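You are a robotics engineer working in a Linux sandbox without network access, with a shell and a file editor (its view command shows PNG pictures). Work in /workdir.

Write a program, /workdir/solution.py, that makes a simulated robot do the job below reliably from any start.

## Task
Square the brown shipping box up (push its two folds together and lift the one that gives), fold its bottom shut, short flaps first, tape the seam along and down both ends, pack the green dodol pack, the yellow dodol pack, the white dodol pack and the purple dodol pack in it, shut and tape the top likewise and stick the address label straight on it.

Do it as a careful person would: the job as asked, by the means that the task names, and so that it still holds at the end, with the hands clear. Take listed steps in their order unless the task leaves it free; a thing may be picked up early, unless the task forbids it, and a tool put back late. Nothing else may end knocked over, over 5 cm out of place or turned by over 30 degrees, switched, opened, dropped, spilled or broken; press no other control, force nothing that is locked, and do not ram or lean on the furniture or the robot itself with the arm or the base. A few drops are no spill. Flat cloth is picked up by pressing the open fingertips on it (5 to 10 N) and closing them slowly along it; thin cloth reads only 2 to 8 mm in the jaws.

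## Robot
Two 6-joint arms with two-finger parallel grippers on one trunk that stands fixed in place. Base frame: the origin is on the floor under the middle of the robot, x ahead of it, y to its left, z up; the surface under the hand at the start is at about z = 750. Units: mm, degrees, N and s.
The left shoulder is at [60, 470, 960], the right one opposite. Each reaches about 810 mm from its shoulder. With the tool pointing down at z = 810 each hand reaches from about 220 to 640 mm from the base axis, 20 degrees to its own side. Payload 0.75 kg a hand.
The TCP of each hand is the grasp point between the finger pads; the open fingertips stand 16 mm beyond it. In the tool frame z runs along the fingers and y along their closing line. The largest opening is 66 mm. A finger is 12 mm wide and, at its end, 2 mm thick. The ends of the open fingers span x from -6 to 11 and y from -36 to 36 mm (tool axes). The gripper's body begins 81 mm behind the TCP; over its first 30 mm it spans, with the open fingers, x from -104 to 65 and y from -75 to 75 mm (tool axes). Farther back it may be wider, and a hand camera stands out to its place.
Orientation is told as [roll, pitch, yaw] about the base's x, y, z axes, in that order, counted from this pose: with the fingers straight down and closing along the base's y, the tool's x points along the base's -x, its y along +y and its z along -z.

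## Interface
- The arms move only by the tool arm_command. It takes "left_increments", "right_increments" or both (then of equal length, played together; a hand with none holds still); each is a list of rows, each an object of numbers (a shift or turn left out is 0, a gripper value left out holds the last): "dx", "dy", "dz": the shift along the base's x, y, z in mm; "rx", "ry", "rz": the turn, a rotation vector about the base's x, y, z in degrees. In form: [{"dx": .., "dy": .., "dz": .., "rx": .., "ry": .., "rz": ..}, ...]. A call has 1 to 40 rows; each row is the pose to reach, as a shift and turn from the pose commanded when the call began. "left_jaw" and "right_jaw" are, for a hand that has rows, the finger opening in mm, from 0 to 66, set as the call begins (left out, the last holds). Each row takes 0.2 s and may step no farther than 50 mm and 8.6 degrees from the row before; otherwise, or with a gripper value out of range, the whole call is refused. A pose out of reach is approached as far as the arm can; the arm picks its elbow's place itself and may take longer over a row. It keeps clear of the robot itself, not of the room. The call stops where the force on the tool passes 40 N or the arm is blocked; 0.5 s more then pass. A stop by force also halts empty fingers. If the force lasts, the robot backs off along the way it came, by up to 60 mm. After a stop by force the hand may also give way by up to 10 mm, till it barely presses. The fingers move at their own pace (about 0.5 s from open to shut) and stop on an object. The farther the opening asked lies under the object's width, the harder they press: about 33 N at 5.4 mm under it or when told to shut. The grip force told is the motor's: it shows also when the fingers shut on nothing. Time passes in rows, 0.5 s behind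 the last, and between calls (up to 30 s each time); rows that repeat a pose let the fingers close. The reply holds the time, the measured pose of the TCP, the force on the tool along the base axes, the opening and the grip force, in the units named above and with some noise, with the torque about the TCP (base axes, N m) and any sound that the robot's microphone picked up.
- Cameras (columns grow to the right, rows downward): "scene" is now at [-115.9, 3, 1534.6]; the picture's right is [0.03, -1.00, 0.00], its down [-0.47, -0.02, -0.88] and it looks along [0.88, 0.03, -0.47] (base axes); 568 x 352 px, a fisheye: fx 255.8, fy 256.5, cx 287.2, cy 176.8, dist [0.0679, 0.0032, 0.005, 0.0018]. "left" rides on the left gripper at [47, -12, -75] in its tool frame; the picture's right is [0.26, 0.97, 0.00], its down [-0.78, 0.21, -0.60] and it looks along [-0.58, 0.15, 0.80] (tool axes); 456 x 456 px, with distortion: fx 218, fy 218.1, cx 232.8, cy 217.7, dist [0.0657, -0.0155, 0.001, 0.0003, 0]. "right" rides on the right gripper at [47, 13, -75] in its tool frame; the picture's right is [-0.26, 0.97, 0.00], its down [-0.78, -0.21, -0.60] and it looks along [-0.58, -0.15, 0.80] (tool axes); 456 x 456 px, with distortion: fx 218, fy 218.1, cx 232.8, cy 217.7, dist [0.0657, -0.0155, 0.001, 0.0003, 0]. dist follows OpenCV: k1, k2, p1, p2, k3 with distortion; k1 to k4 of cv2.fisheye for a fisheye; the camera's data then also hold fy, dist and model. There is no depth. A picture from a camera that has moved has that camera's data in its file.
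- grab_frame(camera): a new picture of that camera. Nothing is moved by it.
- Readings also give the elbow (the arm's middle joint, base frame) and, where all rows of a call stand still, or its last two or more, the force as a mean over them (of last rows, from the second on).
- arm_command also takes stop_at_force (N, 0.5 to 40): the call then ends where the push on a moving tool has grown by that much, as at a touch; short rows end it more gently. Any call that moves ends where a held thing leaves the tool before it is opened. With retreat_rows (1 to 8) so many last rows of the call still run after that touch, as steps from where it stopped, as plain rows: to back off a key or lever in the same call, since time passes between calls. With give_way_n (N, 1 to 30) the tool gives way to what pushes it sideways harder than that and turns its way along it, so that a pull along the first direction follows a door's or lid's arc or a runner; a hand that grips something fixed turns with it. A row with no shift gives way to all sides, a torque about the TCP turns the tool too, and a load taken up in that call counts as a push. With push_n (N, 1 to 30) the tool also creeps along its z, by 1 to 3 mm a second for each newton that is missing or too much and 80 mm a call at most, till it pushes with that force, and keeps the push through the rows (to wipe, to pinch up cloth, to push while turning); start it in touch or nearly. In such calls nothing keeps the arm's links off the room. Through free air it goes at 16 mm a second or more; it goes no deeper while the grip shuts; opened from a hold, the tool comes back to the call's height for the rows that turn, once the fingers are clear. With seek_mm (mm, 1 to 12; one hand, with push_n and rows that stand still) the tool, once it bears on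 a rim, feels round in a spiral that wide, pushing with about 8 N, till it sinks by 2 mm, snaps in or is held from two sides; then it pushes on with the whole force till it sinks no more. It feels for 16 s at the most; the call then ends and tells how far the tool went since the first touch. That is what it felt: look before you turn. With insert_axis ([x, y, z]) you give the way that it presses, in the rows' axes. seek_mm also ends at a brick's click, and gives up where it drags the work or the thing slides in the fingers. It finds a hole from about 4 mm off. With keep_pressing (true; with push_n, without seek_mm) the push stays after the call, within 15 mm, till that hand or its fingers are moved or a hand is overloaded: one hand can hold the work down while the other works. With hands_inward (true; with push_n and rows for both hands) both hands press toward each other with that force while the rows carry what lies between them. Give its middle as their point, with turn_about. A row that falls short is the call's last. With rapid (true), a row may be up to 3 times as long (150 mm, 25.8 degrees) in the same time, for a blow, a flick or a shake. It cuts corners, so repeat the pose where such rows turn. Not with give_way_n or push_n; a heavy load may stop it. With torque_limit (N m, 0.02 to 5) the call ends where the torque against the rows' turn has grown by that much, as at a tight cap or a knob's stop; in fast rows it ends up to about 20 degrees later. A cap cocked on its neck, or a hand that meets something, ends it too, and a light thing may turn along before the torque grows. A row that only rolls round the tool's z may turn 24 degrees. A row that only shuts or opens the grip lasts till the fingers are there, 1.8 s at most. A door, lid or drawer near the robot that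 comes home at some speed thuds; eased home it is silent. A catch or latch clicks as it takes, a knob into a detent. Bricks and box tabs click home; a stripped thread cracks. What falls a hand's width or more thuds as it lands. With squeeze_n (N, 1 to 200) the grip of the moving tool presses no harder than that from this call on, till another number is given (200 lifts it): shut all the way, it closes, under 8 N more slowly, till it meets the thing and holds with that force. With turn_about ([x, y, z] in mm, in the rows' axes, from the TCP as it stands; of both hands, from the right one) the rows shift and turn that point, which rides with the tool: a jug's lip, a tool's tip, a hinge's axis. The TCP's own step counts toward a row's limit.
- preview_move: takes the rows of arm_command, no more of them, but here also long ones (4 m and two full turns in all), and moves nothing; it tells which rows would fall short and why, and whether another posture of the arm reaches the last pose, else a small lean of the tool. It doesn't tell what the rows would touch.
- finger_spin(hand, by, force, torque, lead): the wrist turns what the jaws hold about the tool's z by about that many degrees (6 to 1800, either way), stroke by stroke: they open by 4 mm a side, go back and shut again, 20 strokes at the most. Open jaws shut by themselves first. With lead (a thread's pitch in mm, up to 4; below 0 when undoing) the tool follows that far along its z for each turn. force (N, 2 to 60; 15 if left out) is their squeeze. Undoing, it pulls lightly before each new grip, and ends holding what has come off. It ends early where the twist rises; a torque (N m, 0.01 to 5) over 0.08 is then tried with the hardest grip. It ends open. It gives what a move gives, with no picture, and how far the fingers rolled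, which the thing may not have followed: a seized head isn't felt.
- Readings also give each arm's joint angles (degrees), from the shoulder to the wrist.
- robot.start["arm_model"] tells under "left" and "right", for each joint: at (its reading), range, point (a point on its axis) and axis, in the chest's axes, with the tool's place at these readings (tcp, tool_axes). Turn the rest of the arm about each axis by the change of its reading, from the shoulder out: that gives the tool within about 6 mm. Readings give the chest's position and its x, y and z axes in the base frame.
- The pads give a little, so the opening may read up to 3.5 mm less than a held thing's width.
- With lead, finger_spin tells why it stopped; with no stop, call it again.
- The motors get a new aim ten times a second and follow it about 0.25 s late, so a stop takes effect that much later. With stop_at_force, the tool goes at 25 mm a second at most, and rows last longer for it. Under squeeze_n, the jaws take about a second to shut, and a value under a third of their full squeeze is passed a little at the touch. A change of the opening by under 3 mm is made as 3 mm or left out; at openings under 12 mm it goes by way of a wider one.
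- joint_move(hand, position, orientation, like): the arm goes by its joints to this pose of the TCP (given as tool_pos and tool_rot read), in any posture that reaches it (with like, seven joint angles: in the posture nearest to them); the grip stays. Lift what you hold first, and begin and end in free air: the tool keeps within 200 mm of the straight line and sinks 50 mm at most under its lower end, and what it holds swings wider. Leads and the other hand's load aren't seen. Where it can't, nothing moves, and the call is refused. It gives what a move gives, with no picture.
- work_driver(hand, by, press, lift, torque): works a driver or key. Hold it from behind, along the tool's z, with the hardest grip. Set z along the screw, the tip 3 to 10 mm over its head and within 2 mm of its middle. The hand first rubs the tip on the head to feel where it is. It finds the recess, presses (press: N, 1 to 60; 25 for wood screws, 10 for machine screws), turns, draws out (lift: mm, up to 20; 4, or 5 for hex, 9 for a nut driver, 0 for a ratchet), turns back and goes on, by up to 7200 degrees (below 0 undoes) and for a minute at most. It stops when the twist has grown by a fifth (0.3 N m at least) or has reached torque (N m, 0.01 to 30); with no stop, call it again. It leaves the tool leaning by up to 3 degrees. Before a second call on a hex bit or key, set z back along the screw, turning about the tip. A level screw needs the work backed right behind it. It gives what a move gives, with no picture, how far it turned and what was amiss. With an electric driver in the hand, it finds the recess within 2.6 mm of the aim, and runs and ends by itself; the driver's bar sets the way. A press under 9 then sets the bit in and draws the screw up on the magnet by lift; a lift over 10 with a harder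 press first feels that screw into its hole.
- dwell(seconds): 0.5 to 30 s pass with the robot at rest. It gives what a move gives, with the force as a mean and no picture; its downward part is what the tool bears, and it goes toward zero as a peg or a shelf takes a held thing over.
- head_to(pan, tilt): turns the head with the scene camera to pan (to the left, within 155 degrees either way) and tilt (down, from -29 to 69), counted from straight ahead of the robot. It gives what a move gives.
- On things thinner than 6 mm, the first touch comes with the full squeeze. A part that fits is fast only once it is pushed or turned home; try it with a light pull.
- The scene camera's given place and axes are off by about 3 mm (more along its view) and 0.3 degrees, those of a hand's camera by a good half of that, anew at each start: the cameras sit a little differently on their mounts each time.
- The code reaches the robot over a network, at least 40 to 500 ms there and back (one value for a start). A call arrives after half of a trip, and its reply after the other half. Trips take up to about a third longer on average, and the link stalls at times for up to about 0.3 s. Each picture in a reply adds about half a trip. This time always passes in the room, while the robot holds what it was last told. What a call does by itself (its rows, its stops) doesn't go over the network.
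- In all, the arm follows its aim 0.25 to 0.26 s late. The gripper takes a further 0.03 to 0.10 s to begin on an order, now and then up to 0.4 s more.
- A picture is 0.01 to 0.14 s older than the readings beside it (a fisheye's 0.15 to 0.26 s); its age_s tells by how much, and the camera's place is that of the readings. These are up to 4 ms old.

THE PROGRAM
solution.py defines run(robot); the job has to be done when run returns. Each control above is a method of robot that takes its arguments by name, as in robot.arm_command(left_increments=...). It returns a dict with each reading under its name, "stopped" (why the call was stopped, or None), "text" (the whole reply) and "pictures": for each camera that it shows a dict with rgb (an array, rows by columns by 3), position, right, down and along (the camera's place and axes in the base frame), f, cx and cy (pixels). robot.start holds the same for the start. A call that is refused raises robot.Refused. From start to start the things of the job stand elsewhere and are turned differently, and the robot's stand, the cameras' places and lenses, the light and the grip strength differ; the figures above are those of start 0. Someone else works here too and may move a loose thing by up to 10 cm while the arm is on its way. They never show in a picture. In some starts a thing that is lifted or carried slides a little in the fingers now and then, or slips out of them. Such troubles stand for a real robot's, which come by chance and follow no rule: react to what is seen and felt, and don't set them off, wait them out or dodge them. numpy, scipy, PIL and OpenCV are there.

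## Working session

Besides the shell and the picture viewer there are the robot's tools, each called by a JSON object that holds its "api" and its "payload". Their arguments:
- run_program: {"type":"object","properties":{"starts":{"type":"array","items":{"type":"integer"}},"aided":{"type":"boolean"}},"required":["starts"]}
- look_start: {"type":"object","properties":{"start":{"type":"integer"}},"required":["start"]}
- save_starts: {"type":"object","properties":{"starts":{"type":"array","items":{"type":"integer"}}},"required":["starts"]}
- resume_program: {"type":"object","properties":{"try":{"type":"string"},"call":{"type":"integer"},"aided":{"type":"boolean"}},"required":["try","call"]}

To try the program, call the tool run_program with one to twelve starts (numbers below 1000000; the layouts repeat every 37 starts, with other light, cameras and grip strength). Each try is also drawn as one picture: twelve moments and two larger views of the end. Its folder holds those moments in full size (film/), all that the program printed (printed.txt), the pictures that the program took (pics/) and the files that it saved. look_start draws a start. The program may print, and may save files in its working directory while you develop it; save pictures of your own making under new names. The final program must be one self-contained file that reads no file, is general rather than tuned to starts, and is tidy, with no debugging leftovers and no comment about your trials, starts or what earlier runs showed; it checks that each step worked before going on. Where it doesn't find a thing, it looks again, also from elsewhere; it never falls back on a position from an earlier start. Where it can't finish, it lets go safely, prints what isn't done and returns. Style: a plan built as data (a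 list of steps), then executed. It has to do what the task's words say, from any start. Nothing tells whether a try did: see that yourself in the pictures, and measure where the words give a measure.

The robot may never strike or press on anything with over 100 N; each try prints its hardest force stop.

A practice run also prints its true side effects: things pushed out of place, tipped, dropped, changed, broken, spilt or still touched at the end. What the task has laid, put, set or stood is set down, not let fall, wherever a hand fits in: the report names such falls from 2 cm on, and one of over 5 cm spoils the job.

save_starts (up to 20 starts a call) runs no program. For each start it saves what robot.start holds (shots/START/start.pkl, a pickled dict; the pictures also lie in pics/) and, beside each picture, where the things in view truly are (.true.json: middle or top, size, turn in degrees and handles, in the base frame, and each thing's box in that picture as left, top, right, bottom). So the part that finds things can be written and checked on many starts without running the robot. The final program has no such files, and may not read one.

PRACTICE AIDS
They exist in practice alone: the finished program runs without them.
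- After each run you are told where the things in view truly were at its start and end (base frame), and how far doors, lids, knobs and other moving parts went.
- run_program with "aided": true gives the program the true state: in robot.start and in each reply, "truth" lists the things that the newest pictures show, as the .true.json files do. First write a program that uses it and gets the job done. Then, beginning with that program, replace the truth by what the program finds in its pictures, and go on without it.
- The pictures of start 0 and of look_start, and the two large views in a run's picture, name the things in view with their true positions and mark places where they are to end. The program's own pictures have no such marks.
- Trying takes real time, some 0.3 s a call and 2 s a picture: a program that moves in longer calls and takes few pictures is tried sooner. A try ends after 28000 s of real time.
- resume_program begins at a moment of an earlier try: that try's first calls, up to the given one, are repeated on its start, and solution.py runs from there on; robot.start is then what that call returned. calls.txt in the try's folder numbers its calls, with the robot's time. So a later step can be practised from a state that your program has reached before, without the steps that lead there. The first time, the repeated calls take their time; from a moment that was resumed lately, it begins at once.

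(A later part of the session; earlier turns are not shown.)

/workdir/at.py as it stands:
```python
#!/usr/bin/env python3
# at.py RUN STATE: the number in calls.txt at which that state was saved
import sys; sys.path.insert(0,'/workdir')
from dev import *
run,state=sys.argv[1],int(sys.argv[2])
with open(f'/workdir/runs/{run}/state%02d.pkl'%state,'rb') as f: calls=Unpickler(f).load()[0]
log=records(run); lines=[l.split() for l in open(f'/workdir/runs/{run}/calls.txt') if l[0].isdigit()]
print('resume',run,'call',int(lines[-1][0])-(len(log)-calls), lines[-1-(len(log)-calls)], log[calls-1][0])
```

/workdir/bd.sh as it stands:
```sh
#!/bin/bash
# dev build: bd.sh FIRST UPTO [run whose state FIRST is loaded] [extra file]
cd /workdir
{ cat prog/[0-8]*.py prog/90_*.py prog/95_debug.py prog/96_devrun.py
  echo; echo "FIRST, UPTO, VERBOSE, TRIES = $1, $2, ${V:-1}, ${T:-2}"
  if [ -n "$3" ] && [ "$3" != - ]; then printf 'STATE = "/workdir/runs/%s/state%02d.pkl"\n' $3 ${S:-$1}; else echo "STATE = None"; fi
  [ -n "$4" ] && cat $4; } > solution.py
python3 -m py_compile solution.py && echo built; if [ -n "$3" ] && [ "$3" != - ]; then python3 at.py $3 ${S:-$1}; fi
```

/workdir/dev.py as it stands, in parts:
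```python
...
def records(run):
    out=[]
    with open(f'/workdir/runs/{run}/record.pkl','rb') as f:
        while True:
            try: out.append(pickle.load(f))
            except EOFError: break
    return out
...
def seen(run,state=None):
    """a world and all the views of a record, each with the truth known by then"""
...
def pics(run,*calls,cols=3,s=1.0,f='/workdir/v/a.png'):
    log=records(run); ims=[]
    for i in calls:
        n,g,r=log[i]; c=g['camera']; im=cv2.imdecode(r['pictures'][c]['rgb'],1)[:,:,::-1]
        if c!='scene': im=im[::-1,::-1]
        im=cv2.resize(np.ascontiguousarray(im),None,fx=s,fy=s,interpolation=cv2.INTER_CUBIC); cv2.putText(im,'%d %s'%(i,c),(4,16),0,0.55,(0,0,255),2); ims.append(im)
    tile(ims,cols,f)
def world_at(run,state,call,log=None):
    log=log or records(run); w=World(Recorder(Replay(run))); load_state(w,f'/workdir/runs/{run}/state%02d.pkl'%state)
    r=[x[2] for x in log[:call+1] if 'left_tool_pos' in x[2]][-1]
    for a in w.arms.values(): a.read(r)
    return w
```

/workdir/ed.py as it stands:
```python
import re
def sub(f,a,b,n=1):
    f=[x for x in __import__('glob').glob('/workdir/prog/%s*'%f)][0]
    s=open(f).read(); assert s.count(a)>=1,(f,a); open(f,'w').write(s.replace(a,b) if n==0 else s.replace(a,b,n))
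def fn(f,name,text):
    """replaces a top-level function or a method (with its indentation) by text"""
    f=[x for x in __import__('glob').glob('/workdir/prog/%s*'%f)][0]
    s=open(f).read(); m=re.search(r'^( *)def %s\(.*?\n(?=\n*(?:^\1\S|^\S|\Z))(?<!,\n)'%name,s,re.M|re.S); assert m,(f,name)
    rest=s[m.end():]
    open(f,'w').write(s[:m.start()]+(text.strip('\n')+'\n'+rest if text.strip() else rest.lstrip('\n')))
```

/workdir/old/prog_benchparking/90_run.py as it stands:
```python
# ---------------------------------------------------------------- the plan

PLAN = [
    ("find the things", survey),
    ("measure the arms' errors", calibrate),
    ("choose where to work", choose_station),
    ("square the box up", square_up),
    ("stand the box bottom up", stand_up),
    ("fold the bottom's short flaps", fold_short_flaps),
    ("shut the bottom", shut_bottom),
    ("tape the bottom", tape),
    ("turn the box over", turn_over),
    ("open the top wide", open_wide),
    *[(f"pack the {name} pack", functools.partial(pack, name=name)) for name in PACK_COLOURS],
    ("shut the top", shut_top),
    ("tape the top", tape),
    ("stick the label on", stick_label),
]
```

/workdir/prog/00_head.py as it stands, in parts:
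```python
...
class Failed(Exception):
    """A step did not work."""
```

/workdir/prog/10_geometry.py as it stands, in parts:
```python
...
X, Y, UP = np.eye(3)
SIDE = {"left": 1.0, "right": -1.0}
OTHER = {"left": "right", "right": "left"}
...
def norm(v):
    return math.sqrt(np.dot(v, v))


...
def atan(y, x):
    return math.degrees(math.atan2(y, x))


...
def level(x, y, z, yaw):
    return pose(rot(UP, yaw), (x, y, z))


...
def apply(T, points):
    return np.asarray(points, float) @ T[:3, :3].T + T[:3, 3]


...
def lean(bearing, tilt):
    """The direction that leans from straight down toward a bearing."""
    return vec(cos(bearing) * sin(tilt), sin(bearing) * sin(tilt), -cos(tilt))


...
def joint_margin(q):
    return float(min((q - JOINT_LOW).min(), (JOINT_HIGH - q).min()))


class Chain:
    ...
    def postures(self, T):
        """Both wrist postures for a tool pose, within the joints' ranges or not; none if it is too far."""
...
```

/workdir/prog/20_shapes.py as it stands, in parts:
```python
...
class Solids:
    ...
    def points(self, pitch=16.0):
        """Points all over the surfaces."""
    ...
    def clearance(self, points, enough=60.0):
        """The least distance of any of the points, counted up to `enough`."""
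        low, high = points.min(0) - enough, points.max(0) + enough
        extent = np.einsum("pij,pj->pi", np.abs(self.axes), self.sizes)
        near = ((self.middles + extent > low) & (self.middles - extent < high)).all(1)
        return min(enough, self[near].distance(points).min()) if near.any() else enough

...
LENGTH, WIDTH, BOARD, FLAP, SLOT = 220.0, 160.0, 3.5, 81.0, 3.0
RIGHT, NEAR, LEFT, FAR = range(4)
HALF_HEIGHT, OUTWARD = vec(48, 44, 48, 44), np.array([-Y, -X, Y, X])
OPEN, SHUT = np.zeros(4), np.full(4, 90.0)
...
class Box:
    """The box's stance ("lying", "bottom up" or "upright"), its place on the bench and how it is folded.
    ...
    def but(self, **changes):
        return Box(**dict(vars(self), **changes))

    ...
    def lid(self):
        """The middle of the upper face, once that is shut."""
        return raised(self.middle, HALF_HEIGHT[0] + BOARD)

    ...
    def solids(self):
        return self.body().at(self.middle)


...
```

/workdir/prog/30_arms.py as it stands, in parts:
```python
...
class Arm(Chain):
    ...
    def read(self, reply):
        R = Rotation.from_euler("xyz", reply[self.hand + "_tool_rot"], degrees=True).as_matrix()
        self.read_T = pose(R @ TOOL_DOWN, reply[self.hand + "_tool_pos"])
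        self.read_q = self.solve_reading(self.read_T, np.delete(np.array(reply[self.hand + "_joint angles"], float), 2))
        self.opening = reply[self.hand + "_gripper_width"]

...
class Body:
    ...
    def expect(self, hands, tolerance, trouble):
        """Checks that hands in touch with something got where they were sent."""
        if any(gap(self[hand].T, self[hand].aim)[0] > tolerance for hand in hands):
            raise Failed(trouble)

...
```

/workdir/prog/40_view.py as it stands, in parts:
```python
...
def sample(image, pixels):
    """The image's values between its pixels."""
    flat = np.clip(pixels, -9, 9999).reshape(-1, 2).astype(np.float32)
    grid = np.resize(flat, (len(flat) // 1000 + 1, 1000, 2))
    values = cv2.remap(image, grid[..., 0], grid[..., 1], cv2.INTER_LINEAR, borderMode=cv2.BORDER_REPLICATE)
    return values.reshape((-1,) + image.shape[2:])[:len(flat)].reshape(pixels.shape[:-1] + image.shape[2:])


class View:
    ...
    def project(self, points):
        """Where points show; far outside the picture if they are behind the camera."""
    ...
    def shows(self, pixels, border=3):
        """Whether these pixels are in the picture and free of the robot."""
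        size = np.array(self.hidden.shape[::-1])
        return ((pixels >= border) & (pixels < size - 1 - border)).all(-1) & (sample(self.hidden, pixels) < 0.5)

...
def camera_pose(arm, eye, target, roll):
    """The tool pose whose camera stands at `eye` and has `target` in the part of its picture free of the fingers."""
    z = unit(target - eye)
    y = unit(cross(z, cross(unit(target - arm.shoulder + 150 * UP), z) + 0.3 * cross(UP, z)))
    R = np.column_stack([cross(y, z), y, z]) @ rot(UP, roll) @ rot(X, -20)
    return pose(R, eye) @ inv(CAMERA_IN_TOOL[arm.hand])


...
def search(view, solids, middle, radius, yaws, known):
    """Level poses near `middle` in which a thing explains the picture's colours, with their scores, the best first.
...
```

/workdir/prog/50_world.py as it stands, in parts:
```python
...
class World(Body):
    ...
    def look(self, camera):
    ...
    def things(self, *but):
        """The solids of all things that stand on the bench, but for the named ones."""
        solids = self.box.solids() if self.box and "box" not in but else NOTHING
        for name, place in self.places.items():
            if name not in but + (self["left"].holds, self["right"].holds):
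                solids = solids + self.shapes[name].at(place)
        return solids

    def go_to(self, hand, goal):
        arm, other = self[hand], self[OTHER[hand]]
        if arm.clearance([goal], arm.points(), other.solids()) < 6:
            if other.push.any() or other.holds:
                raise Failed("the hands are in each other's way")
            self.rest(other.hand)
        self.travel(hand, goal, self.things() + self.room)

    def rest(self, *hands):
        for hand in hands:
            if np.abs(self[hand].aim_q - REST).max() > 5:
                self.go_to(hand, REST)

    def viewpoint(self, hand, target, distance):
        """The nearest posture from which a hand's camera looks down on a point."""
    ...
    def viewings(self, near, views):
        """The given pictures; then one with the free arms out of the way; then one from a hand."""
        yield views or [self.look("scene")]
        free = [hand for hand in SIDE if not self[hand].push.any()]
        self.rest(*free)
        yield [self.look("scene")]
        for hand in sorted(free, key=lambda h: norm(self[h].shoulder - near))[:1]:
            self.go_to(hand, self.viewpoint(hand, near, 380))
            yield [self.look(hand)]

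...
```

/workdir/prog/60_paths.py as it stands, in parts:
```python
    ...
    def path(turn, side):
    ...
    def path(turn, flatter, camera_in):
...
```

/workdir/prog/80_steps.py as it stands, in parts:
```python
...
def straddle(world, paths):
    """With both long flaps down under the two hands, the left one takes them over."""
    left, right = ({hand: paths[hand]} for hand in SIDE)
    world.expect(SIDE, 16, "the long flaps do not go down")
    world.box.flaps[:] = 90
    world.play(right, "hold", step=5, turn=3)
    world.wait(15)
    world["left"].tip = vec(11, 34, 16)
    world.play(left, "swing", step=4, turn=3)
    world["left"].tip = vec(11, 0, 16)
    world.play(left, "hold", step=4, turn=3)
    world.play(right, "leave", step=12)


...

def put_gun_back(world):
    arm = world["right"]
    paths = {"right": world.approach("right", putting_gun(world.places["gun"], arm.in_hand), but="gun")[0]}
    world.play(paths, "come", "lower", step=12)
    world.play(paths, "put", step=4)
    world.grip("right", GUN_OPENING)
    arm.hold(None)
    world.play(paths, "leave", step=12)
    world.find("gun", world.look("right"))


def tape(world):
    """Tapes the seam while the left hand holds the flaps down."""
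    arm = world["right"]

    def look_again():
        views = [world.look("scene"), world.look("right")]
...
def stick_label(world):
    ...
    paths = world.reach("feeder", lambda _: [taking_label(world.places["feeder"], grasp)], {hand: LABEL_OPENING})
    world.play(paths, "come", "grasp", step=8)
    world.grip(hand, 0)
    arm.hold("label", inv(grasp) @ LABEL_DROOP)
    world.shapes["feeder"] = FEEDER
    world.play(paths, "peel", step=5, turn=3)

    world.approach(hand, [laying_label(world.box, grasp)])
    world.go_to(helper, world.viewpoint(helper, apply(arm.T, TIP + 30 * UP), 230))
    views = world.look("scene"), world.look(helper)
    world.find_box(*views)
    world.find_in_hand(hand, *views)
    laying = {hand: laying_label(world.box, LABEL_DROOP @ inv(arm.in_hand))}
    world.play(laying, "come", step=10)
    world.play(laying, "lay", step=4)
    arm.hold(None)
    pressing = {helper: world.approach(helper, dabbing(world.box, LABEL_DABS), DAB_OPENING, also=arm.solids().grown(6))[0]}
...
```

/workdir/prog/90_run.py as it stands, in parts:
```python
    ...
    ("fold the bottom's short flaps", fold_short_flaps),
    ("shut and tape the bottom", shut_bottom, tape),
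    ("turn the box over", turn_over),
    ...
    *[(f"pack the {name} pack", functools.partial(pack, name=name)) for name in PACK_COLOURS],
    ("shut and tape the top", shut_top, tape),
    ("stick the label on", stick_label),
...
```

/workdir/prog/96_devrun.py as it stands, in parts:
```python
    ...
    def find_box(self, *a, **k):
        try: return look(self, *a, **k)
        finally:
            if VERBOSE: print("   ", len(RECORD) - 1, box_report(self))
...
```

```bash
cd /workdir; cat > exp/v1.py <<'E'
def before(world):
    box = world.box
    for wall, hand in ((FAR, "right"), (FAR, "left"), (NEAR, "left"), (NEAR, "right")):
        arm = world[hand]; target = apply(box.lid, OUTWARD[wall] * 113.5 - 30 * UP); found = []
        obstacles = world.things() + world.room
        for out, up, side, roll in itertools.product((60, 100), (60, 120), (0, -80, 80, -150, 150), range(-180, 180, 45)):
            eye = target + box.lid[:3, :3] @ (OUTWARD[wall] * out + side * Y + up * UP)
            for q in arm.postures(camera_pose(arm, eye, target, roll)):
                if joint_margin(q) > 6 and arm.clearance([q], arm.points(), obstacles) > 26:
                    found.append((-out / norm(eye - target), out, up, side, roll, q))
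        found.sort(key=lambda f: f[0]); print(wall, hand, len(found), [f[1:5] for f in found[:3]])
        if found:
            world.go_to(hand, found[0][-1]); world.look(hand); world.rest(hand)
    world.look("scene")
E
grep -n -A8 "^def camera_pose" prog/*.py; cat prog/40_view.py
```

```text
prog/40_view.py:99:def camera_pose(arm, eye, target, roll):
prog/40_view.py-100-    """The tool pose whose camera stands at `eye` and has `target` in the part of its picture free of the fingers."""
prog/40_view.py-101-    z = unit(target - eye)
prog/40_view.py-102-    y = unit(cross(z, cross(unit(target - arm.shoulder + 150 * UP), z) + 0.3 * cross(UP, z)))
prog/40_view.py-103-    R = np.column_stack([cross(y, z), y, z]) @ rot(UP, roll) @ rot(X, -20)
prog/40_view.py-104-    return pose(R, eye) @ inv(CAMERA_IN_TOOL[arm.hand])
prog/40_view.py-105-
prog/40_view.py-106-
prog/40_view.py-107-# ---------------------------------------------------------------- finding known shapes in pictures
# ---------------------------------------------------------------- pictures

BENCH_RGB = vec(95, 135, 168)
# Hue, its tolerance, and the ranges of saturation and brightness, once the bench's blue is made BENCH_RGB.
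COLOURS = {"bench": (-127, 35, (0.2, 9), (25, 999)), "card": (60, 28, (0.1, 0.85), (35, 999)),
           "tape": (58, 18, (0.3, 9), (20, 999)), "red": (26, 18, (0.35, 9), (25, 999)),
           "green": (148, 40, (0.25, 9), (25, 999)), "yellow": (86, 17, (0.26, 9), (45, 999)),
           "purple": (-56, 35, (0.25, 9), (25, 999)), "white": (0, 999, (-9, 0.26), (135, 999)),
           "slate": (0, 999, (-9, 0.27), (-99, 128)), "black": (0, 999, (-9, 0.3), (-99, 85)),
           "deck": (0, 999, (-9, 0.27), (-99, 165))}
# What things may stand on, by its height: its colour and how far it goes along x.
GROUNDS = {BENCH_Z: ("bench", 220, 760), DECK_Z: ("deck", -180, 180)}


def between(values, low, high, soft):
    return np.clip(np.minimum(values - low, high - values) / soft + 0.5, 0, 1)


def sample(image, pixels):
    """The image's values between its pixels."""
    flat = np.clip(pixels, -9, 9999).reshape(-1, 2).astype(np.float32)
    grid = np.resize(flat, (len(flat) // 1000 + 1, 1000, 2))
    values = cv2.remap(image, grid[..., 0], grid[..., 1], cv2.INTER_LINEAR, borderMode=cv2.BORDER_REPLICATE)
    return values.reshape((-1,) + image.shape[2:])[:len(flat)].reshape(pixels.shape[:-1] + image.shape[2:])


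class View:
    """A picture with the lens and the pose (camera to base) it was taken with."""

    def __init__(self, picture, gains=np.ones(3)):
        axes = np.column_stack([picture["right"], picture["down"], picture["along"]])
        self.T = pose(Rotation.from_matrix(axes).as_matrix(), picture["position"])
        self.f, self.c = vec(picture["f"], picture["fy"]), vec(picture["cx"], picture["cy"])
        self.dist, self.fisheye = np.asarray(picture["dist"], float), picture["model"] == "fisheye"
        rgb = cv2.GaussianBlur(np.asarray(picture["rgb"], np.float32), (0, 0), 0.6)
        blue = rgb[(rgb[..., 2] > 1.35 * rgb[..., 0]) & (rgb[..., 1] > 1.15 * rgb[..., 0]) & (rgb[..., 2] > 60)]
        self.gains = BENCH_RGB / np.median(blue, 0) if len(blue) > 6000 else gains
        self.rgb = rgb * self.gains.astype(np.float32)
        # What is overexposed has no colour of its own.
        burnt = np.clip((rgb.min(-1, keepdims=True) - 215) / 30, 0, 1)
        r, g, b = np.moveaxis(self.rgb * (1 - burnt) + 255 * burnt, -1, 0)
        self.brightness = (r + g + b) / 3
        self.hue = np.degrees(np.arctan2((r + g) / 2 - b, r - g))
        self.saturation = np.hypot((r + g) / 2 - b, r - g) / (self.brightness + 15)
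        self.hidden = np.zeros(r.shape, np.float32)
        self.maps = {}

    @property
    def eye(self):
        return self.T[:3, 3]

    def likeness(self, colour):
        """For each pixel, from 0 to 1: does it have this colour?"""
        if colour not in self.maps:
            hue, tolerance, saturation, brightness = COLOURS[colour]
            self.maps[colour] = (between(wrap(self.hue - hue), -tolerance, tolerance, 12)
                                 * between(self.saturation, *saturation, 0.12)
                                 * between(self.brightness, *brightness, 30))
        return self.maps[colour]

    def project(self, points):
        """Where points show; far outside the picture if they are behind the camera."""
        x, y, z = np.moveaxis(apply(inv(self.T), points), -1, 0)
        k = self.dist
        if self.fisheye:
            r = np.hypot(x, y) + 1e-9
            t = np.arctan2(r, z)
            s = t * (1 + k[0] * t ** 2 + k[1] * t ** 4 + k[2] * t ** 6 + k[3] * t ** 8) / r
            u, v = x * s, y * s
        else:
            x, y = x / np.maximum(z, 1e-3), y / np.maximum(z, 1e-3)
            r2 = np.minimum(x * x + y * y, 3.0)
            s = 1 + k[0] * r2 + k[1] * r2 ** 2 + k[4] * r2 ** 3
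            u = x * s + 2 * k[2] * x * y + k[3] * (r2 + 2 * x * x)
            v = y * s + k[2] * (r2 + 2 * y * y) + 2 * k[3] * x * y
        return np.stack([u, v], -1) * self.f + self.c

    def rays(self, pixels):
        """Unit directions, in the base frame, that these pixels look along."""
        K = np.array([[self.f[0], 0, self.c[0]], [0, self.f[1], self.c[1]], [0, 0, 1]])
        undistort = cv2.fisheye.undistortPoints if self.fisheye else cv2.undistortPoints
        xy = undistort(np.reshape(pixels, (-1, 1, 2)).astype(float), K, self.dist).reshape(-1, 2)
        d = np.c_[xy, np.ones(len(xy))] @ self.T[:3, :3].T
        return d / np.linalg.norm(d, axis=1, keepdims=True)

    def shows(self, pixels, border=3):
        """Whether these pixels are in the picture and free of the robot."""
        size = np.array(self.hidden.shape[::-1])
        return ((pixels >= border) & (pixels < size - 1 - border)).all(-1) & (sample(self.hidden, pixels) < 0.5)

    def covered(self, solids):
        """A coarse mask of the part of the picture that these solids cover."""
        rows, columns = self.hidden.shape
        grid = np.stack(np.meshgrid(np.arange(1.5, columns, 4), np.arange(1.5, rows, 4)), -1)
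        mask = np.isfinite(solids.hits(self.eye, self.rays(grid))).any(1).reshape(grid.shape[:2])
        return cv2.resize(mask.astype(np.float32), (columns, rows), interpolation=cv2.INTER_LINEAR)


def camera_pose(arm, eye, target, roll):
    """The tool pose whose camera stands at `eye` and has `target` in the part of its picture free of the fingers."""
    z = unit(target - eye)
    y = unit(cross(z, cross(unit(target - arm.shoulder + 150 * UP), z) + 0.3 * cross(UP, z)))
    R = np.column_stack([cross(y, z), y, z]) @ rot(UP, roll) @ rot(X, -20)
    return pose(R, eye) @ inv(CAMERA_IN_TOOL[arm.hand])


# ---------------------------------------------------------------- finding known shapes in pictures

def search(view, solids, middle, radius, yaws, known):
    """Level poses near `middle` in which a thing explains the picture's colours, with their scores, the best first.

    `known` masks what other things cover.
    """
    points = solids.points(40)
    height, size = points[:, 2].mean(), np.linalg.norm(points - UP * points[:, 2].mean(), axis=1).max()
    pitch, (ground, nearest, farthest) = max(2.5, size / 32, radius / 140), GROUNDS[round(middle[2])]

    def grid(half):
        steps = np.arange(-math.ceil(half / pitch), math.ceil(half / pitch) + 1) * pitch
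        return np.stack(np.meshgrid(middle[0] + steps, middle[1] + steps, middle[2] + height, indexing="ij"), -1)[:, :, 0]

    plane, patch = grid(radius + 1.5 * size), grid(1.5 * size)
    pixels = view.project(plane)
    free = view.shows(pixels) * (1 - sample(known, pixels))
    colours = [colour for colour in dict.fromkeys(solids.colours) if colour in COLOURS]
    maps = {c: ((sample(view.likeness(c), pixels) - 0.35) * free).astype(np.float32) for c in colours + [ground]}
    scores = []
    for yaw in yaws:
        depth = solids.at(level(*middle, yaw)).hits(view.eye, (patch - view.eye).reshape(-1, 3))
        seen = np.where(np.isfinite(depth.min(1)), np.array(solids.colours)[depth.argmin(1)], "")
        seen = seen.reshape(patch.shape[:2])
        inside = (seen != "").astype(np.float32)
        ring = cv2.dilate(inside, np.ones((7, 7))) - inside
        inside, ring = inside / inside.sum(), ring / ring.sum()
        scores.append(cv2.filter2D(maps[ground], -1, 0.4 * ring - inside) + sum(
            cv2.filter2D(maps[c], -1, inside * (seen == c) - 0.6 * ring / len(colours)) for c in colours))
    score, turn = np.max(scores, 0), np.argmax(scores, 0)
    allowed = np.linalg.norm(plane[..., :2] - middle[:2], axis=-1) <= radius
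    allowed &= (plane[..., 0] > nearest) & (plane[..., 0] < farthest)
    found = []
    while allowed.any() and len(found) < 5:
        best = np.unravel_index(np.argmax(np.where(allowed, score, -9)), score.shape)
        found.append((score[best], level(*plane[best][:2], middle[2], yaws[turn[best]])))
        allowed &= np.linalg.norm(plane - plane[best], axis=-1) > size
    return found


def edge_samples(solids, view):
    """Places along all edges, a few pixels apart: which solid, where on it, and the way the edge runs."""
    index, local, run = [], [], []
    for i, size in enumerate(solids.sizes):
        pitch = max(2.0, norm(solids.middles[i] - view.eye) / view.f[0] * (2.0 if view.fisheye else 6.0))
        lines = [(axis, np.insert(signs, axis, 0.0)) for axis in range(3)
                 for signs in itertools.product((-1.0, 1.0), repeat=2)]
        if solids.rounds[i]:
            eye = (view.eye - solids.middles[i]) @ solids.axes[i]
            grazing = [atan(eye[1], eye[0]) + s * acos(size[0] / math.hypot(eye[0], eye[1])) for s in (-1, 1)]
            lines = [(2, vec(cos(a), sin(a), 0)) for a in grazing]
            a = np.linspace(0, 2 * math.pi, math.ceil(2 * math.pi * size[0] / pitch), endpoint=False)
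            for end in (-1, 1):
                local.append(np.c_[np.cos(a), np.sin(a), np.full(len(a), end)])
                run.append(np.c_[-np.sin(a), np.cos(a), 0 * a])
        for axis, centre in lines:
            count = int(2 * size[axis] / pitch)
            local.append(centre + np.outer((np.arange(count) + 0.5) / max(count, 1) * 2 - 1, np.eye(3)[axis]))
            run.append(np.tile(np.eye(3)[axis], (count, 1)))
        index += [i] * (sum(map(len, local)) - len(index))
    return np.array(index), np.concatenate(local), np.einsum("nij,nj->ni", solids.axes[index], np.concatenate(run))


def outline(view, solids, others):
    """The edge samples at which the picture should change colour, their outward normals and both colours."""
    index, local, run = edge_samples(solids, view)
    points = solids.place(index, local)
    pixels = view.project(points)
    normals = (view.project(points + run) - pixels) @ ((0, -1), (1, 0))
    normals /= np.linalg.norm(normals, axis=1, keepdims=True) + 1e-9
    keep = view.shows(pixels + 3 * normals) & view.shows(pixels - 3 * normals)
    index, local, points, pixels, normals = (a[keep] for a in (index, local, points, pixels, normals))
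    if not len(index):
        return index, local, pixels, normals, index, index
    scene = solids + others
    names = np.array(scene.colours + ["other"])
    depth = scene.hits(view.eye, view.rays(pixels + normals * vec(-2.5, -0.2, 0, 0.2, 2.5)[:, None, None]))
    depth = np.c_[depth, np.full(len(depth), 1e6)].reshape(5, len(index), -1)
    first = names[depth.argmin(-1)]
    own = np.array(solids.colours)[index]
    keep = ((first[0] == first[1]) & (first[3] == first[4]) & ((first[1] == own) != (first[3] == own))
            & (depth[2].min(-1) > np.linalg.norm(points - view.eye, axis=1) - 3))
    flipped = first[3] == own
    normals[flipped] *= -1
    return tuple(a[keep] for a in (index, local, pixels, normals, own, np.where(flipped, first[1], first[3])))


def match_edges(view, pixels, normals, inner, outer, reach):
    """How far along each normal the expected change of colour lies, and how clear it is (0 where there is none)."""
    steps = np.arange(-reach - 3, reach + 3.1, 0.5)
    lines = pixels[:, None] + normals[:, None] * steps[:, None]
    rgb = sample(view.rgb, lines)
    slope = np.linalg.norm(rgb[:, 2:] - rgb[:, :-2], axis=-1)[:, 4:-4]
    inside, outside = np.zeros(lines.shape[:2]), np.zeros(lines.shape[:2])
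    for own, beyond in set(zip(inner, outer)):
        if own in COLOURS and beyond != "robot":
            rows = (inner == own) & (outer == beyond)
            inside[rows] = sample(view.likeness(own), lines[rows])
            outside[rows] = sample(view.likeness(beyond), lines[rows]) if beyond in COLOURS else 0.5 - inside[rows] / 2
            if beyond in ("bench", "deck"):
                inside[rows] = np.maximum(inside[rows], 0.4 - outside[rows])
    fit = (inside[:, :-12] + inside[:, 2:-10]) * (outside[:, 10:-2] + outside[:, 12:]) / 4 * view.shows(lines[:, 6:-6])
    before, at, after = slope[:, :-2], slope[:, 1:-1], slope[:, 2:]
    clarity = fit * (at >= before) * (at > after) * at / (at + 12) * (at > 5)
    rows, best = np.arange(len(pixels)), (clarity * (1 - 0.4 * np.abs(steps[6:-6]) / reach)).argmax(1)
    peak = (before - after)[rows, best] / np.minimum((before - 2 * at + after)[rows, best], -1e-6) / 4
    return steps[6:-6][best] + np.clip(peak, -0.25, 0.25), clarity[rows, best]


def fit_edges(views, model, guess, spread, others, reaches=(6, 3, 1.5), cameras=None, first=None):
    """Fits the numbers of `model` to the pictures; `cameras` may set the views' poses from them too.

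    Gives the numbers and, for each view, how many edge samples it should show and how many of them fit.
    """
    numbers, spread = np.array(guess if first is None else first, float), np.array(spread, float)

    def build(numbers):
        if cameras:
            cameras(numbers)
        return model(numbers)

    for reach in reaches:
        solids, matches = build(numbers), []
        for view in views:
            index, local, pixels, normals, inner, outer = outline(view, solids, others)
            shift, clarity = match_edges(view, pixels, normals, inner, outer, reach)
            telling = np.isin(inner, list(COLOURS)) & np.isin(outer, list(COLOURS))
            matches.append((view, index, local, pixels + normals * shift[:, None], normals, clarity, telling))

        def misses(numbers):
            solids = build(numbers)
            return [((view.project(solids.place(index, local)) - target) * normals).sum(1)
                    for view, index, local, target, normals, _, _ in matches]

        clarity = np.concatenate([match[5] for match in matches])
        miss = np.concatenate(misses(numbers))
        slopes = np.array([np.concatenate(misses(numbers + 0.05 * e)) - miss for e in np.eye(len(numbers))]).T / 0.05
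        change = np.zeros(len(numbers))
        for scale in np.geomspace(reach, max(0.4, reach / 4), 6):
            weights = 4 * clarity * (clarity > 0.08) / (1 + ((miss + slopes @ change) / scale) ** 2) ** 1.5
            change = -np.linalg.solve(slopes.T * weights @ slopes + np.diag(spread ** -2.0),
                                      slopes.T @ (weights * miss) + (numbers - guess) / spread ** 2)
        numbers = numbers + change
    return numbers, np.array([(match[6].sum(), ((np.abs(miss) < 1) & (match[5] > 0.08) & match[6]).sum())
                              for match, miss in zip(matches, misses(numbers))])


def slid(T, numbers):
    """A pose turned about the upright and shifted on the bench."""
    return pose(rot(UP, numbers[2]) @ T[:3, :3], T[:3, 3] + (numbers[0], numbers[1], 0))


def locate(views, shaped, loose, area, yaws, things, room):
    """How well and where a thing shows in the first view, refined in all of them; a score of 0 if it does not show.

    `shaped` gives its solids from the changes of its creases, which are as uncertain as `loose` says.
    """
    view, solids, found = views[0], shaped(0 * loose), [(0.0, None, None)]
    known, rough = view.covered(things), []
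    for score, T in search(view, solids, *area, yaws, known):
        if score > 0.2:
            rough += search(view, solids, T[:3, 3], 25, yaw_of(T) + np.arange(-12, 13, 3), known)[:1]
    for score, T in rough:
        if score > (0.65 if len(loose) else 0.35):
            spread = np.r_[10, 10, 10, loose]
            numbers, counts = fit_edges(views, lambda p: shaped(p[3:]).at(slid(T, p)), 0 * spread, spread, things + room,
                                        (6, 6, 4, 2, 1.5) if len(loose) else (4, 2, 1.5) if view.fisheye else (9, 4, 2))
            expected, fitting = counts.sum(0)
            if fitting >= max(12, 0.45 * expected):
                found.append((score + fitting / expected, slid(T, numbers), numbers[3:]))
    return max(found, key=lambda option: option[0])
```

```bash
cd /workdir; ./bd.sh 7 7 078_start20 exp/v1.py; python3 - <<'E'
from dev import *
w=world_at('078_start20',7,68)
for box in (w.box, Box('upright',w.box.place,90,SHUT)):
  w.box=box
  for wall, hand in ((FAR, "right"), (FAR, "left"), (NEAR, "left"), (NEAR, "right")):
        arm = w[hand]; target = apply(box.lid, OUTWARD[wall] * 113.5 - 30 * UP); found = []
        obstacles = w.things() + w.room
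        for out, up, side, roll in itertools.product((60, 100), (60, 120), (0, -80, 80, -150, 150), range(-180, 180, 45)):
            eye = target + box.lid[:3, :3] @ (OUTWARD[wall] * out + side * Y + up * UP)
            for q in arm.postures(camera_pose(arm, eye, target, roll)):
                if joint_margin(q) > 6 and arm.clearance([q], arm.points(), obstacles) > 26:
                    found.append((-out / norm(eye - target), out, up, side, roll, q))
        found.sort(key=lambda f: f[0]); print(wall, hand, len(found), [f[1:5] for f in found[:6]])
E
```

```text
built
resume 078_start20 call 236 ['236', '785.6', 's', 'grab_frame'] grab_frame
3 right 44 [(100, 120, -80, -180), (100, 120, -80, -180), (100, 120, -80, -135), (100, 120, -80, -135), (100, 120, -80, -90), (100, 120, -80, -90)]
3 left 0 []
1 left 94 [(100, 60, 80, 45), (100, 60, 80, 45), (100, 60, 80, 90), (100, 60, 80, 90), (100, 60, -80, -135), (100, 120, 0, -180)]
1 right 70 [(100, 60, -80, -45), (100, 120, 0, -180), (100, 120, 0, -180), (100, 120, 0, -135), (100, 120, 0, -135), (100, 120, 0, -90)]
3 right 44 [(100, 120, 0, -180), (100, 120, 0, -180), (100, 120, 0, -135), (100, 120, -80, -180), (100, 120, -80, -180), (100, 120, -80, -135)]
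3 left 0 []
1 left 57 [(100, 120, 0, -135), (100, 120, 0, -135), (100, 120, 0, -90), (100, 120, 0, -90), (100, 120, 0, -45), (100, 120, 0, -45)]
1 right 33 [(100, 120, 0, 45), (100, 120, 0, 45), (100, 120, 0, 90), (100, 120, 0, 90), (100, 120, 0, 135), (100, 120, 0, 135)]
```

{"api": "resume_program", "payload": {"try": "078_start20", "call": 236, "aided": false}}

```text
start 20: the program ran to its end; ended at 844 s after 14 calls; force stops 0; side effects: order soursop is still touched; order ginger is still touched; order coconut is still touched; order yam is still touched; picture: runs/079_start20/film.png
truly, at the start (base frame, mm): brown shipping box middle [432.0, -9.0, 752.0], turned -85.0 degrees; green dodol pack middle [311.0, 299.0, 768.0], turned 112.0 degrees; brown shipping box inside top [390.0, -13.0, 833.0], turned -85.0 degrees; yellow dodol pack middle [347.0, 173.0, 768.0], turned 86.0 degrees; white dodol pack middle [416.0, 288.0, 768.0], turned -13.0 degrees; purple dodol pack middle [472.0, 182.0, 768.0], turned -49.0 degrees; address label middle [576.0, 194.0, 825.0], turned -87.0 degrees; brown shipping box left bottom flap middle [344.0, 14.0, 758.0], turned to 0.0 degrees (shut 90.0, open 0.0); brown shipping box front bottom flap middle [343.0, -16.0, 752.0], turned to 0.0 degrees (shut 90.0, open 0.0); brown shipping box left wall middle [429.0, 21.0, 758.0], turned to 2.0 degrees (shut 90.0, open 0.0); brown shipping box back bottom flap middle [356.0, -176.0, 761.0], turned to 0.0 degrees (shut 90.0, open 0.0); brown shipping box back wall middle [444.0, -169.0, 761.0], turned to 178.0 degrees (shut 90.0, open 0.0); brown shipping box left top flap middle [514.0, 27.0, 758.0], turned to 0.0 degrees (shut 90.0, open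 0.0); brown shipping box front top flap middle [520.0, -2.0, 752.0], turned to 0.0 degrees (shut 90.0, open 0.0); brown shipping box back top flap middle [533.0, -162.0, 761.0], turned to 0.0 degrees (shut 90.0, open 0.0); label feeder middle [614.0, 195.0, 787.0], turned -87.0 degrees
truly, at the end (base frame, mm): brown shipping box middle [353.0, -124.0, 879.0], turned -25.0 degrees; green dodol pack middle [59.0, 78.0, 851.0], turned 90.0 degrees; brown shipping box inside top [388.0, -50.0, 921.0], turned -25.0 degrees; yellow dodol pack middle [-41.0, 78.0, 851.0], turned 90.0 degrees; white dodol pack middle [57.0, 208.0, 851.0], turned -90.0 degrees; purple dodol pack middle [-40.0, 208.0, 851.0], turned -90.0 degrees; address label middle [576.0, 194.0, 825.0], turned -87.0 degrees; dodol bar middle [388.0, -672.0, 769.0], turned -87.0 degrees; dodol bar middle [322.0, -672.0, 769.0], turned -90.0 degrees; small plastic board middle [355.0, -672.0, 754.0], turned -90.0 degrees
truly, parts that move: brown shipping box left bottom flap turns from 90 (shut) to 0 (open) degrees: 0 at the start, 0 to 90 on the way, 90 at the end; brown shipping box front bottom flap turns from 90 (shut) to 0 (open) degrees: 0 at the start, -2.4 to 90.3 on the way, 90.3 at the end; brown shipping box left wall turns from 90 (shut) to 0 (open) degrees: 2 at the start, 2 to 89.5 on the way, 88.5 at the end; brown shipping box back bottom flap turns from 90 (shut) to 0 (open) degrees: 0 at the start, 0 to 90.3 on the way, 90.3 at the end; brown shipping box back wall turns from 90 (shut) to 0 (open) degrees: 178 at the start, 90.5 to 178 on the way, 91.5 at the end; brown shipping box left top flap turns from 90 (shut) to 0 (open) degrees: 0 at the start, 0 to 0 on the way, 0 at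 the end; brown shipping box front top flap turns from 90 (shut) to 0 (open) degrees: 0 at the start, -0.1 to 4.1 on the way, 1.8 at the end; brown shipping box back top flap turns from 90 (shut) to 0 (open) degrees: 0 at the start, -3.1 to 1 on the way, 0.2 at the end
3 right 44 [(100, 120, -80, -180), (100, 120, -80, -180), (100, 120, -80, -135)]
3 left 0 []
1 left 94 [(100, 60, 80, 45), (100, 60, 80, 45), (100, 60, 80, 90)]
1 right 70 [(100, 60, -80, -45), (100, 120, 0, -180), (100, 120, 0, -180)]
```

```bash
cd /workdir; python3 - <<'E'
from dev import *
log=records('079_start20'); idx=[i for i,(n,a,r) in enumerate(log) if n=='grab_frame']; print(idx)
pics('079_start20',*idx,cols=2,s=1.0)
E
```

```text
[2, 6, 11, 14]
```

View /workdir/v/a.png

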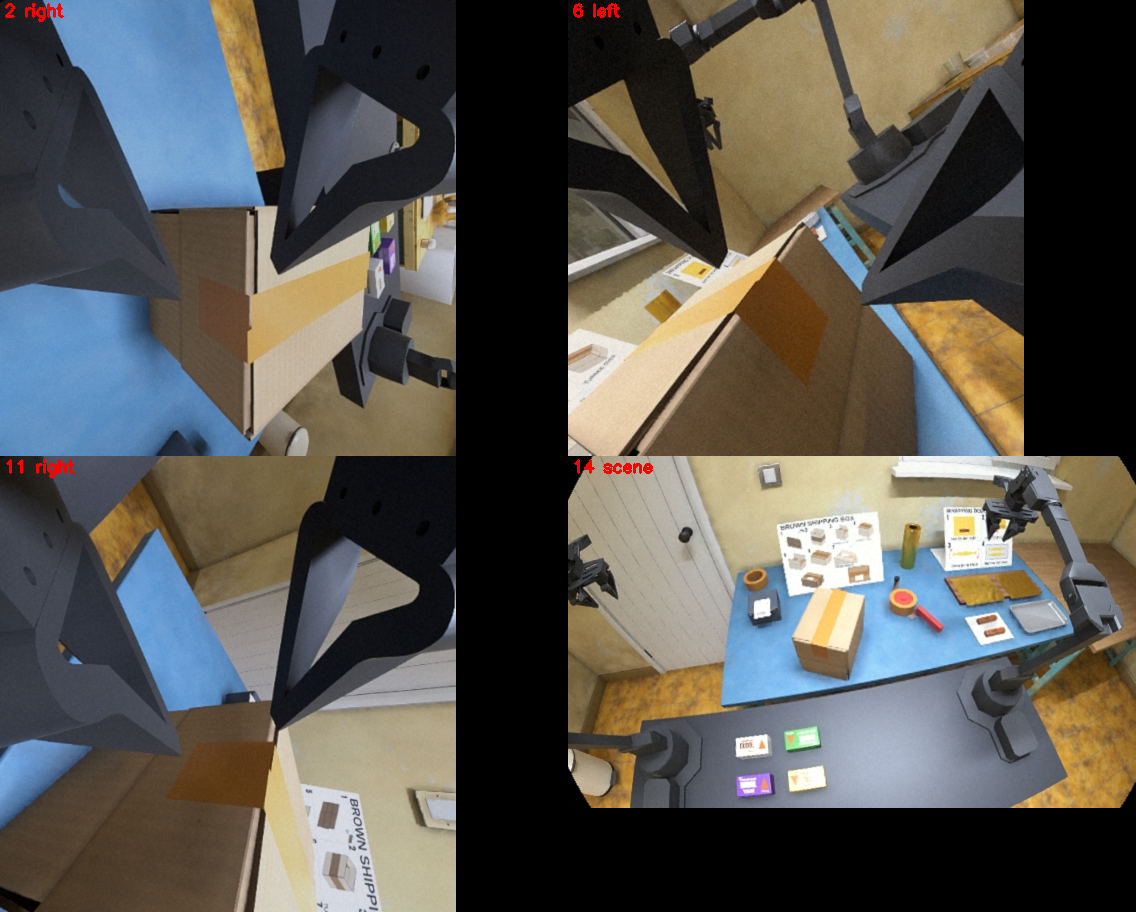

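```bash
cd /workdir; cat > exp/tapecheck.py <<'E'
from dev import *
def prof(v,box,wall):
    out=[]
    for d in (range(-104,105,19) if wall is None else range(6,80,8)):
        def col(ys):
            P=np.array([(d+e,y,0) if wall is None else OUTWARD[wall]*113.5+(0,y,-d-e) for y in ys for e in (-2,0,2)],float)
            px=v.project(apply(box.lid,P)); ok=v.shows(px)
            return np.log(np.median(sample(v.rgb,px)[ok],0)+5) if ok.mean()>0.3 else np.full(3,np.nan)
        D=col((-12,-6,0,6,12))-(col((34,38,42))+col((-34,-38,-42)))/2
        out.append('%.2f/%.2f'%(D[0]-D[2],D[0]-D[1]))
    return ' '.join(out)
w,views=seen('079_start20',7) if os.path.exists('runs/079_start20/state07.pkl') else (None,None)
E
python3 - <<'E'
exec(open('/workdir/exp/tapecheck.py').read())
import shutil
for r in ('079','074','075','076','077'): shutil.copy('runs/078_start20/state07.pkl',f'runs/{r}_start20/state07.pkl')
w,views=seen('079_start20',7)
for v,wall in zip(views,(FAR,NEAR,NEAR,NEAR)): print(v.camera,wall,prof(v,w.box,wall)); print('   top',prof(v,w.box,None))
for r,p in (('074',(380,-48,-25)),('075',(393,-59,-22)),('076',(384,-55,-22)),('077',(385,-52,-24))):
    w,views=seen(r+'_start20',7); box=w.box.but(place=level(p[0]+1,p[1]+3,750,p[2])); print(r,prof(views[-1],box,NEAR))
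E
```

```text
right 3 0.36/0.19 0.23/0.16 0.20/0.13 0.22/0.15 0.20/0.14 0.21/0.16 0.19/0.15 0.13/0.11 0.00/0.00 0.01/0.01
   top nan/nan nan/nan nan/nan nan/nan nan/nan nan/nan nan/nan nan/nan nan/nan nan/nan nan/nan
left 1 1.04/0.34 0.78/0.24 0.79/0.22 0.81/0.22 0.86/0.22 0.90/0.25 0.94/0.23 0.16/0.11 0.03/0.01 -0.01/-0.01
   top 0.55/0.13 0.47/0.11 0.38/0.09 0.33/0.07 0.32/0.07 0.32/0.06 0.32/0.07 0.30/0.06 0.28/0.05 0.27/0.05 0.11/0.00
right 1 0.94/0.31 0.76/0.24 0.75/0.22 0.72/0.22 0.63/0.20 0.54/0.19 0.51/0.19 0.16/0.09 -0.01/-0.01 -0.00/0.00
   top 0.35/0.07 0.29/0.05 0.25/0.04 0.22/0.04 nan/nan nan/nan nan/nan nan/nan nan/nan nan/nan nan/nan
scene 1 0.51/0.12 0.59/0.22 0.47/0.19 0.45/0.19 0.43/0.20 0.46/0.19 0.39/0.16 0.22/0.11 0.07/0.04 0.02/0.00
   top 0.53/0.12 0.55/0.13 0.57/0.14 0.57/0.14 0.58/0.14 0.58/0.14 0.59/0.15 0.61/0.15 0.61/0.15 0.60/0.15 0.60/0.15
074 0.25/0.07 0.10/0.03 0.01/0.00 -0.02/-0.01 -0.01/-0.00 -0.01/0.01 -0.02/-0.01 -0.01/-0.02 -0.00/-0.01 -0.02/-0.00
075 0.53/0.14 0.68/0.24 0.59/0.22 0.58/0.22 0.42/0.16 0.16/0.07 0.02/0.00 -0.01/-0.00 -0.00/0.00 -0.00/-0.00
076 0.57/0.15 0.72/0.24 0.69/0.21 0.63/0.21 0.47/0.16 0.20/0.07 0.05/0.02 0.00/0.00 -0.02/0.00 -0.02/-0.00
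077 0.57/0.12 0.71/0.23 0.60/0.22 0.58/0.20 0.57/0.20 0.55/0.21 0.48/0.18 0.27/0.11 0.09/0.04 0.02/0.01
```

```bash
cd /workdir
python3 - <<'E'
from ed import *
fn('50','viewpoint','''    def viewpoint(self, hand, target, distance, side=None):
        """The nearest posture from which a hand's camera looks down on a point; from that side, if one is given."""
        arm, found = self[hand], []
        tilts, side = ((25, 40, 55), arm.shoulder - target) if side is None else ((42, 52, 32), side)
        obstacles = self.things() + self.room + self[OTHER[hand]].solids()
        for tilt, aside, roll in itertools.product(tilts, (0, -25, 25, -50, 50), (0, 60, -60, 120, -120, 180)):
            eye = target + lean(atan(side[1], side[0]) + aside, 180 - tilt) * distance
            for q in arm.postures(camera_pose(arm, eye, target, roll)):
                if joint_margin(q) > 6 and arm.clearance([q], arm.points(), obstacles) > 26:
                    found.append((15 * tilts.index(tilt) + abs(aside) / 2 + np.abs(q - arm.q).sum() / 8, q))
        if not found:
            raise Failed(f"the {hand} camera cannot get a view of {target.round()}")
        return min(found, key=lambda pair: pair[0])[1]

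    def look_at(self, hand, *where):
        self.go_to(hand, self.viewpoint(hand, *where))
        return self.look(hand)
''')
sub('50','''            self.go_to(hand, self.viewpoint(hand, near, 380))
            yield [self.look(hand)]''','''            yield [self.look_at(hand, near, 380)]''')
sub('40','''def camera_pose(''','''def tape_shows(view, lid, points):
    """Whether, at all these points in the lid's frame, a strip stands out from the card on both sides of it."""
    pixels = view.project(apply(lid, points[:, None, None] + Y * np.add.outer((0, -40, 40), range(-6, 7, 2))[..., None]))
    colours = np.ma.median(np.ma.array(np.log(sample(view.rgb, pixels) + 5),
                                       mask=np.repeat(~view.shows(pixels)[..., None], 3, -1)), axis=2)
    contrast = np.ma.sqrt(((colours[:, :1] - colours[:, 1:]) ** 2).sum(-1)).min(1)
    return bool((contrast.filled(0) > 0.09).all())


def camera_pose(''')
sub('80','''    put_gun_back(world)
    world.rest(*SIDE)
    world.find_box()
''','''    put_gun_back(world)


def check_tape(world):
    world.rest(*SIDE)
    view = world.look("scene")
    lid = world.find_box(view, like=world.box_may_be).lid
    if world.box.flaps.min() < 85 or not tape_shows(view, lid, np.outer(np.linspace(-103, 103, 12), X)):
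        raise Failed("the seam is not taped all along")
    for wall, hand in ((NEAR, "left"), (FAR, "right")):
        leg = OUTWARD[wall] * (LENGTH / 2 + BOARD) - np.outer((14, 32, 52), UP)
        if wall == FAR or not tape_shows(view, lid, leg):
            if not tape_shows(world.look_at(hand, apply(lid, leg[1]), 180, lid[:3, :3] @ OUTWARD[wall]), lid, leg):
                raise Failed("the tape does not go down both ends")
    world.rest(*SIDE)
''')
sub('90','shut_bottom, tape)','shut_bottom, tape, check_tape)')
sub('90','shut_top, tape)','shut_top, tape, check_tape)')
sub('80','''    world.expect(SIDE, 16, "the long flaps do not go down")
    world.box.flaps[:] = 90
''','''    world.expect(SIDE, 16, "the long flaps do not go down")
    world.box.flaps[:] = 90
''')
E
python3 - <<'E'
from dev import *
import re
src=open('prog/40_view.py').read()
f=re.search(r'def tape_shows.*?\n\n\n',src,re.S).group(0).replace('return bool((contrast.filled(0) > 0.09).all())','return contrast.filled(0).round(2).tolist()'); exec(f)
w,views=seen('079_start20',7); leg=lambda wall: OUTWARD[wall] * (LENGTH / 2 + BOARD) - np.outer((14, 32, 52,72), UP)
for v,wall in zip(views,(FAR,NEAR,NEAR,NEAR)): print(v.camera,wall,tape_shows(v,w.box.lid,leg(wall)))
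print(tape_shows(v,w.box.lid,np.outer(np.linspace(-103, 103, 12), X)))
for r,p in (('074',(380,-48,-25)),('075',(393,-59,-22)),('076',(384,-55,-22)),('077',(385,-52,-24))):
    w,views=seen(r+'_start20',7); box=w.box.but(place=level(p[0]+1,p[1]+3,750,p[2])); print(r,tape_shows(views[-1],box.lid,leg(NEAR)))
E
```

```text
right 3 [0.17, 0.17, 0.14, 0.07]
left 1 [0.78, 0.73, 0.86, 0.11]
right 1 [0.85, 0.57, 0.42, 0.05]
scene 1 [0.57, 0.36, 0.37, 0.04]
[0.47, 0.53, 0.55, 0.55, 0.57, 0.55, 0.55, 0.56, 0.56, 0.56, 0.59, 0.58]
074 [0.11, 0.04, 0.02, 0.03]
075 [0.64, 0.57, 0.04, 0.02]
076 [0.72, 0.6, 0.08, 0.03]
077 [0.68, 0.49, 0.47, 0.04]
```

```bash
cd /workdir; cat dry.py; cat dryall.sh
```

```text
#!/usr/bin/env python3
# dry.py STARTS...: runs the plan on a purely kinematic robot; things are where the program takes them to be
import sys; sys.path.insert(0,'/workdir')
import warnings; warnings.simplefilter("ignore")
import dev
from dev import *
exec(compile(open('/workdir/prog/90_run.py').read(),'90_run.py','exec'),vars(dev))
class Fake:
    class Refused(Exception): pass
    def __init__(s,n):
        r=pickle.load(open('/workdir/shots/%d/start.pkl'%n,'rb'))
        s.state=dict(r,stopped=None,text=''); s.start=dict(s.state); s.calls=0
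        A={h:Arm(h,r) for h in SIDE}; s.C={h:Chain(h) for h in SIDE}
        s.T={h:A[h].read_T for h in SIDE}; s.q={h:A[h].read_q for h in SIDE}; s.world=None
    def out(s,dt):
        s.state['time_s']+=dt; s.calls+=1
        for h in SIDE:
            q=s.world[h].aim_q; T=s.C[h].tool(q)
            s.state[h+'_tool_pos']=list(T[:3,3]); s.state[h+'_tool_rot']=list(Rotation.from_matrix(T[:3,:3]@TOOL_DOWN).as_euler('xyz',degrees=True)); s.state[h+'_joint angles']=list(np.insert(q,2,0))
        return dict(s.state)
    def arm_command(s,**a):
        for h in SIDE:
            if h+'_jaw' in a:
                f=sys._getframe(4).f_code.co_name
                s.state[h+'_gripper_width']=a[h+'_jaw'] or {'take_pack':47.4,'take_gun':21.7,'carry_box':3}.get(f,0)
        return s.out(0.7+0.2*max(len(a.get(h+'_increments',[])) for h in SIDE))
    def joint_move(s,**a): return s.out(2)
    def head_to(s,**a): return s.out(1)
    def dwell(s,seconds): return s.out(seconds)
class Blind(World):
    def look(s,c): return None
    def find(s,name,*v): return s.places[name]
    def find_box(s,*v,like=()):
        if like: s.box=like[0]
        return s.box
    def find_in_hand(s,*a): pass
def table(n):
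    L=layout(n); t=things(n)
    f=L['feeder'][:3,3]; ys=[L[c][1,3] for c in PACK_COLOURS]
    return TABLES.get(n%37,(230 if L['flat'][0,3]<465 else 278, max(ys)+50))
TABLES=json.load(open('/workdir/tables.json')) if os.path.exists('/workdir/tables.json') else {}
TABLES={int(k):v for k,v in TABLES.items()}
def world_for(n,seed=None):
    L=layout(n); near,left=table(n)[:2]
    if 'gun' not in L: g=table(n)[2:]; L['gun']=level(g[0],g[1],750,g[2])
    f=Fake(n%37); w=Blind(f); f.world=w
    for h in SIDE: w.swing(h,REST)
    w.box=Box('lying',L.pop('flat'),2.0); w.places=L; w.near_edge=near
    x,y=BENCH_MAP[...,0],BENCH_MAP[...,1]; g=L['gun']
    bare=np.uint8((x>near)&(y<left)&(y>g[1,3]-(70))&(x<near+440))
    w.bare=cv2.distanceTransform(bare,cv2.DIST_L2,5)*MAP_PITCH
    w.walls=STAND+block("wall",(near+BENCH_DEPTH,-1500,700),(1200,900,1100))
    return w
if __name__=='__main__':
    log=[]
    def wrapf(name,fmt):
        g=getattr(dev,name)
        def h(*a,**k): log.append(fmt(*a,**k)); return g(*a,**k)
        setattr(dev,name,h)
    P=lambda T:'%.0f,%.0f,%.0f'%(T[0,3],T[1,3],yaw_of(T))
    wrapf('put_pack',lambda w,h,p:'%s:%s'%(h[0],w[h].holds[0]))
    pl=dev.plan_labelling
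    def pl2(w): r=pl(w); log.append('label %s %.0f %+.0f'%(r[1],atan(r[2][1,2],r[2][0,2]),r[2][2,1])); return r
    dev.plan_labelling=pl2
    wrapf('slide_pack',lambda w,n,g:'slide %s %s>%s'%(n,P(w.places[n]),P(g)))
    wrapf('slide_box',lambda w,g,p:'%s %s>%s'%(''.join(h[0] for h in p).upper(),P(w.box.place),P(g)))
    args=sys.argv[1:]; upto=None
    if args[0].startswith('-'): upto=int(args.pop(0)[1:])
    for n in (range(37) if args==['all'] else map(int,args)):
        w=world_for(n); log.clear(); t=time.time()
        for i,(name,*acts) in list(enumerate(dev.PLAN))[1:upto]:
            try: [a(w) for a in acts if a is not dev.calibrate]
            except Failed as e: log.append('FAILED %s: %s'%(name,e)); break
            if i==1: log.append('st %.0f,%.0f'%tuple(w.station[:2,3]))
            if i==3: log.append('sq '+P(w.box.place))
        print(n,*log,'t%.0f cpu%.0f'%(w.reply['time_s'],time.time()-t),flush=True)
#!/bin/bash
cd /workdir; export OMP_NUM_THREADS=1 OPENBLAS_NUM_THREADS=1
python3 dry.py $1 $(seq 0 2 36) > v/d0.txt 2>&1 & python3 dry.py $1 $(seq 1 2 35) > v/d1.txt 2>&1; wait; sort -n v/d0.txt v/d1.txt > v/dry.txt
```

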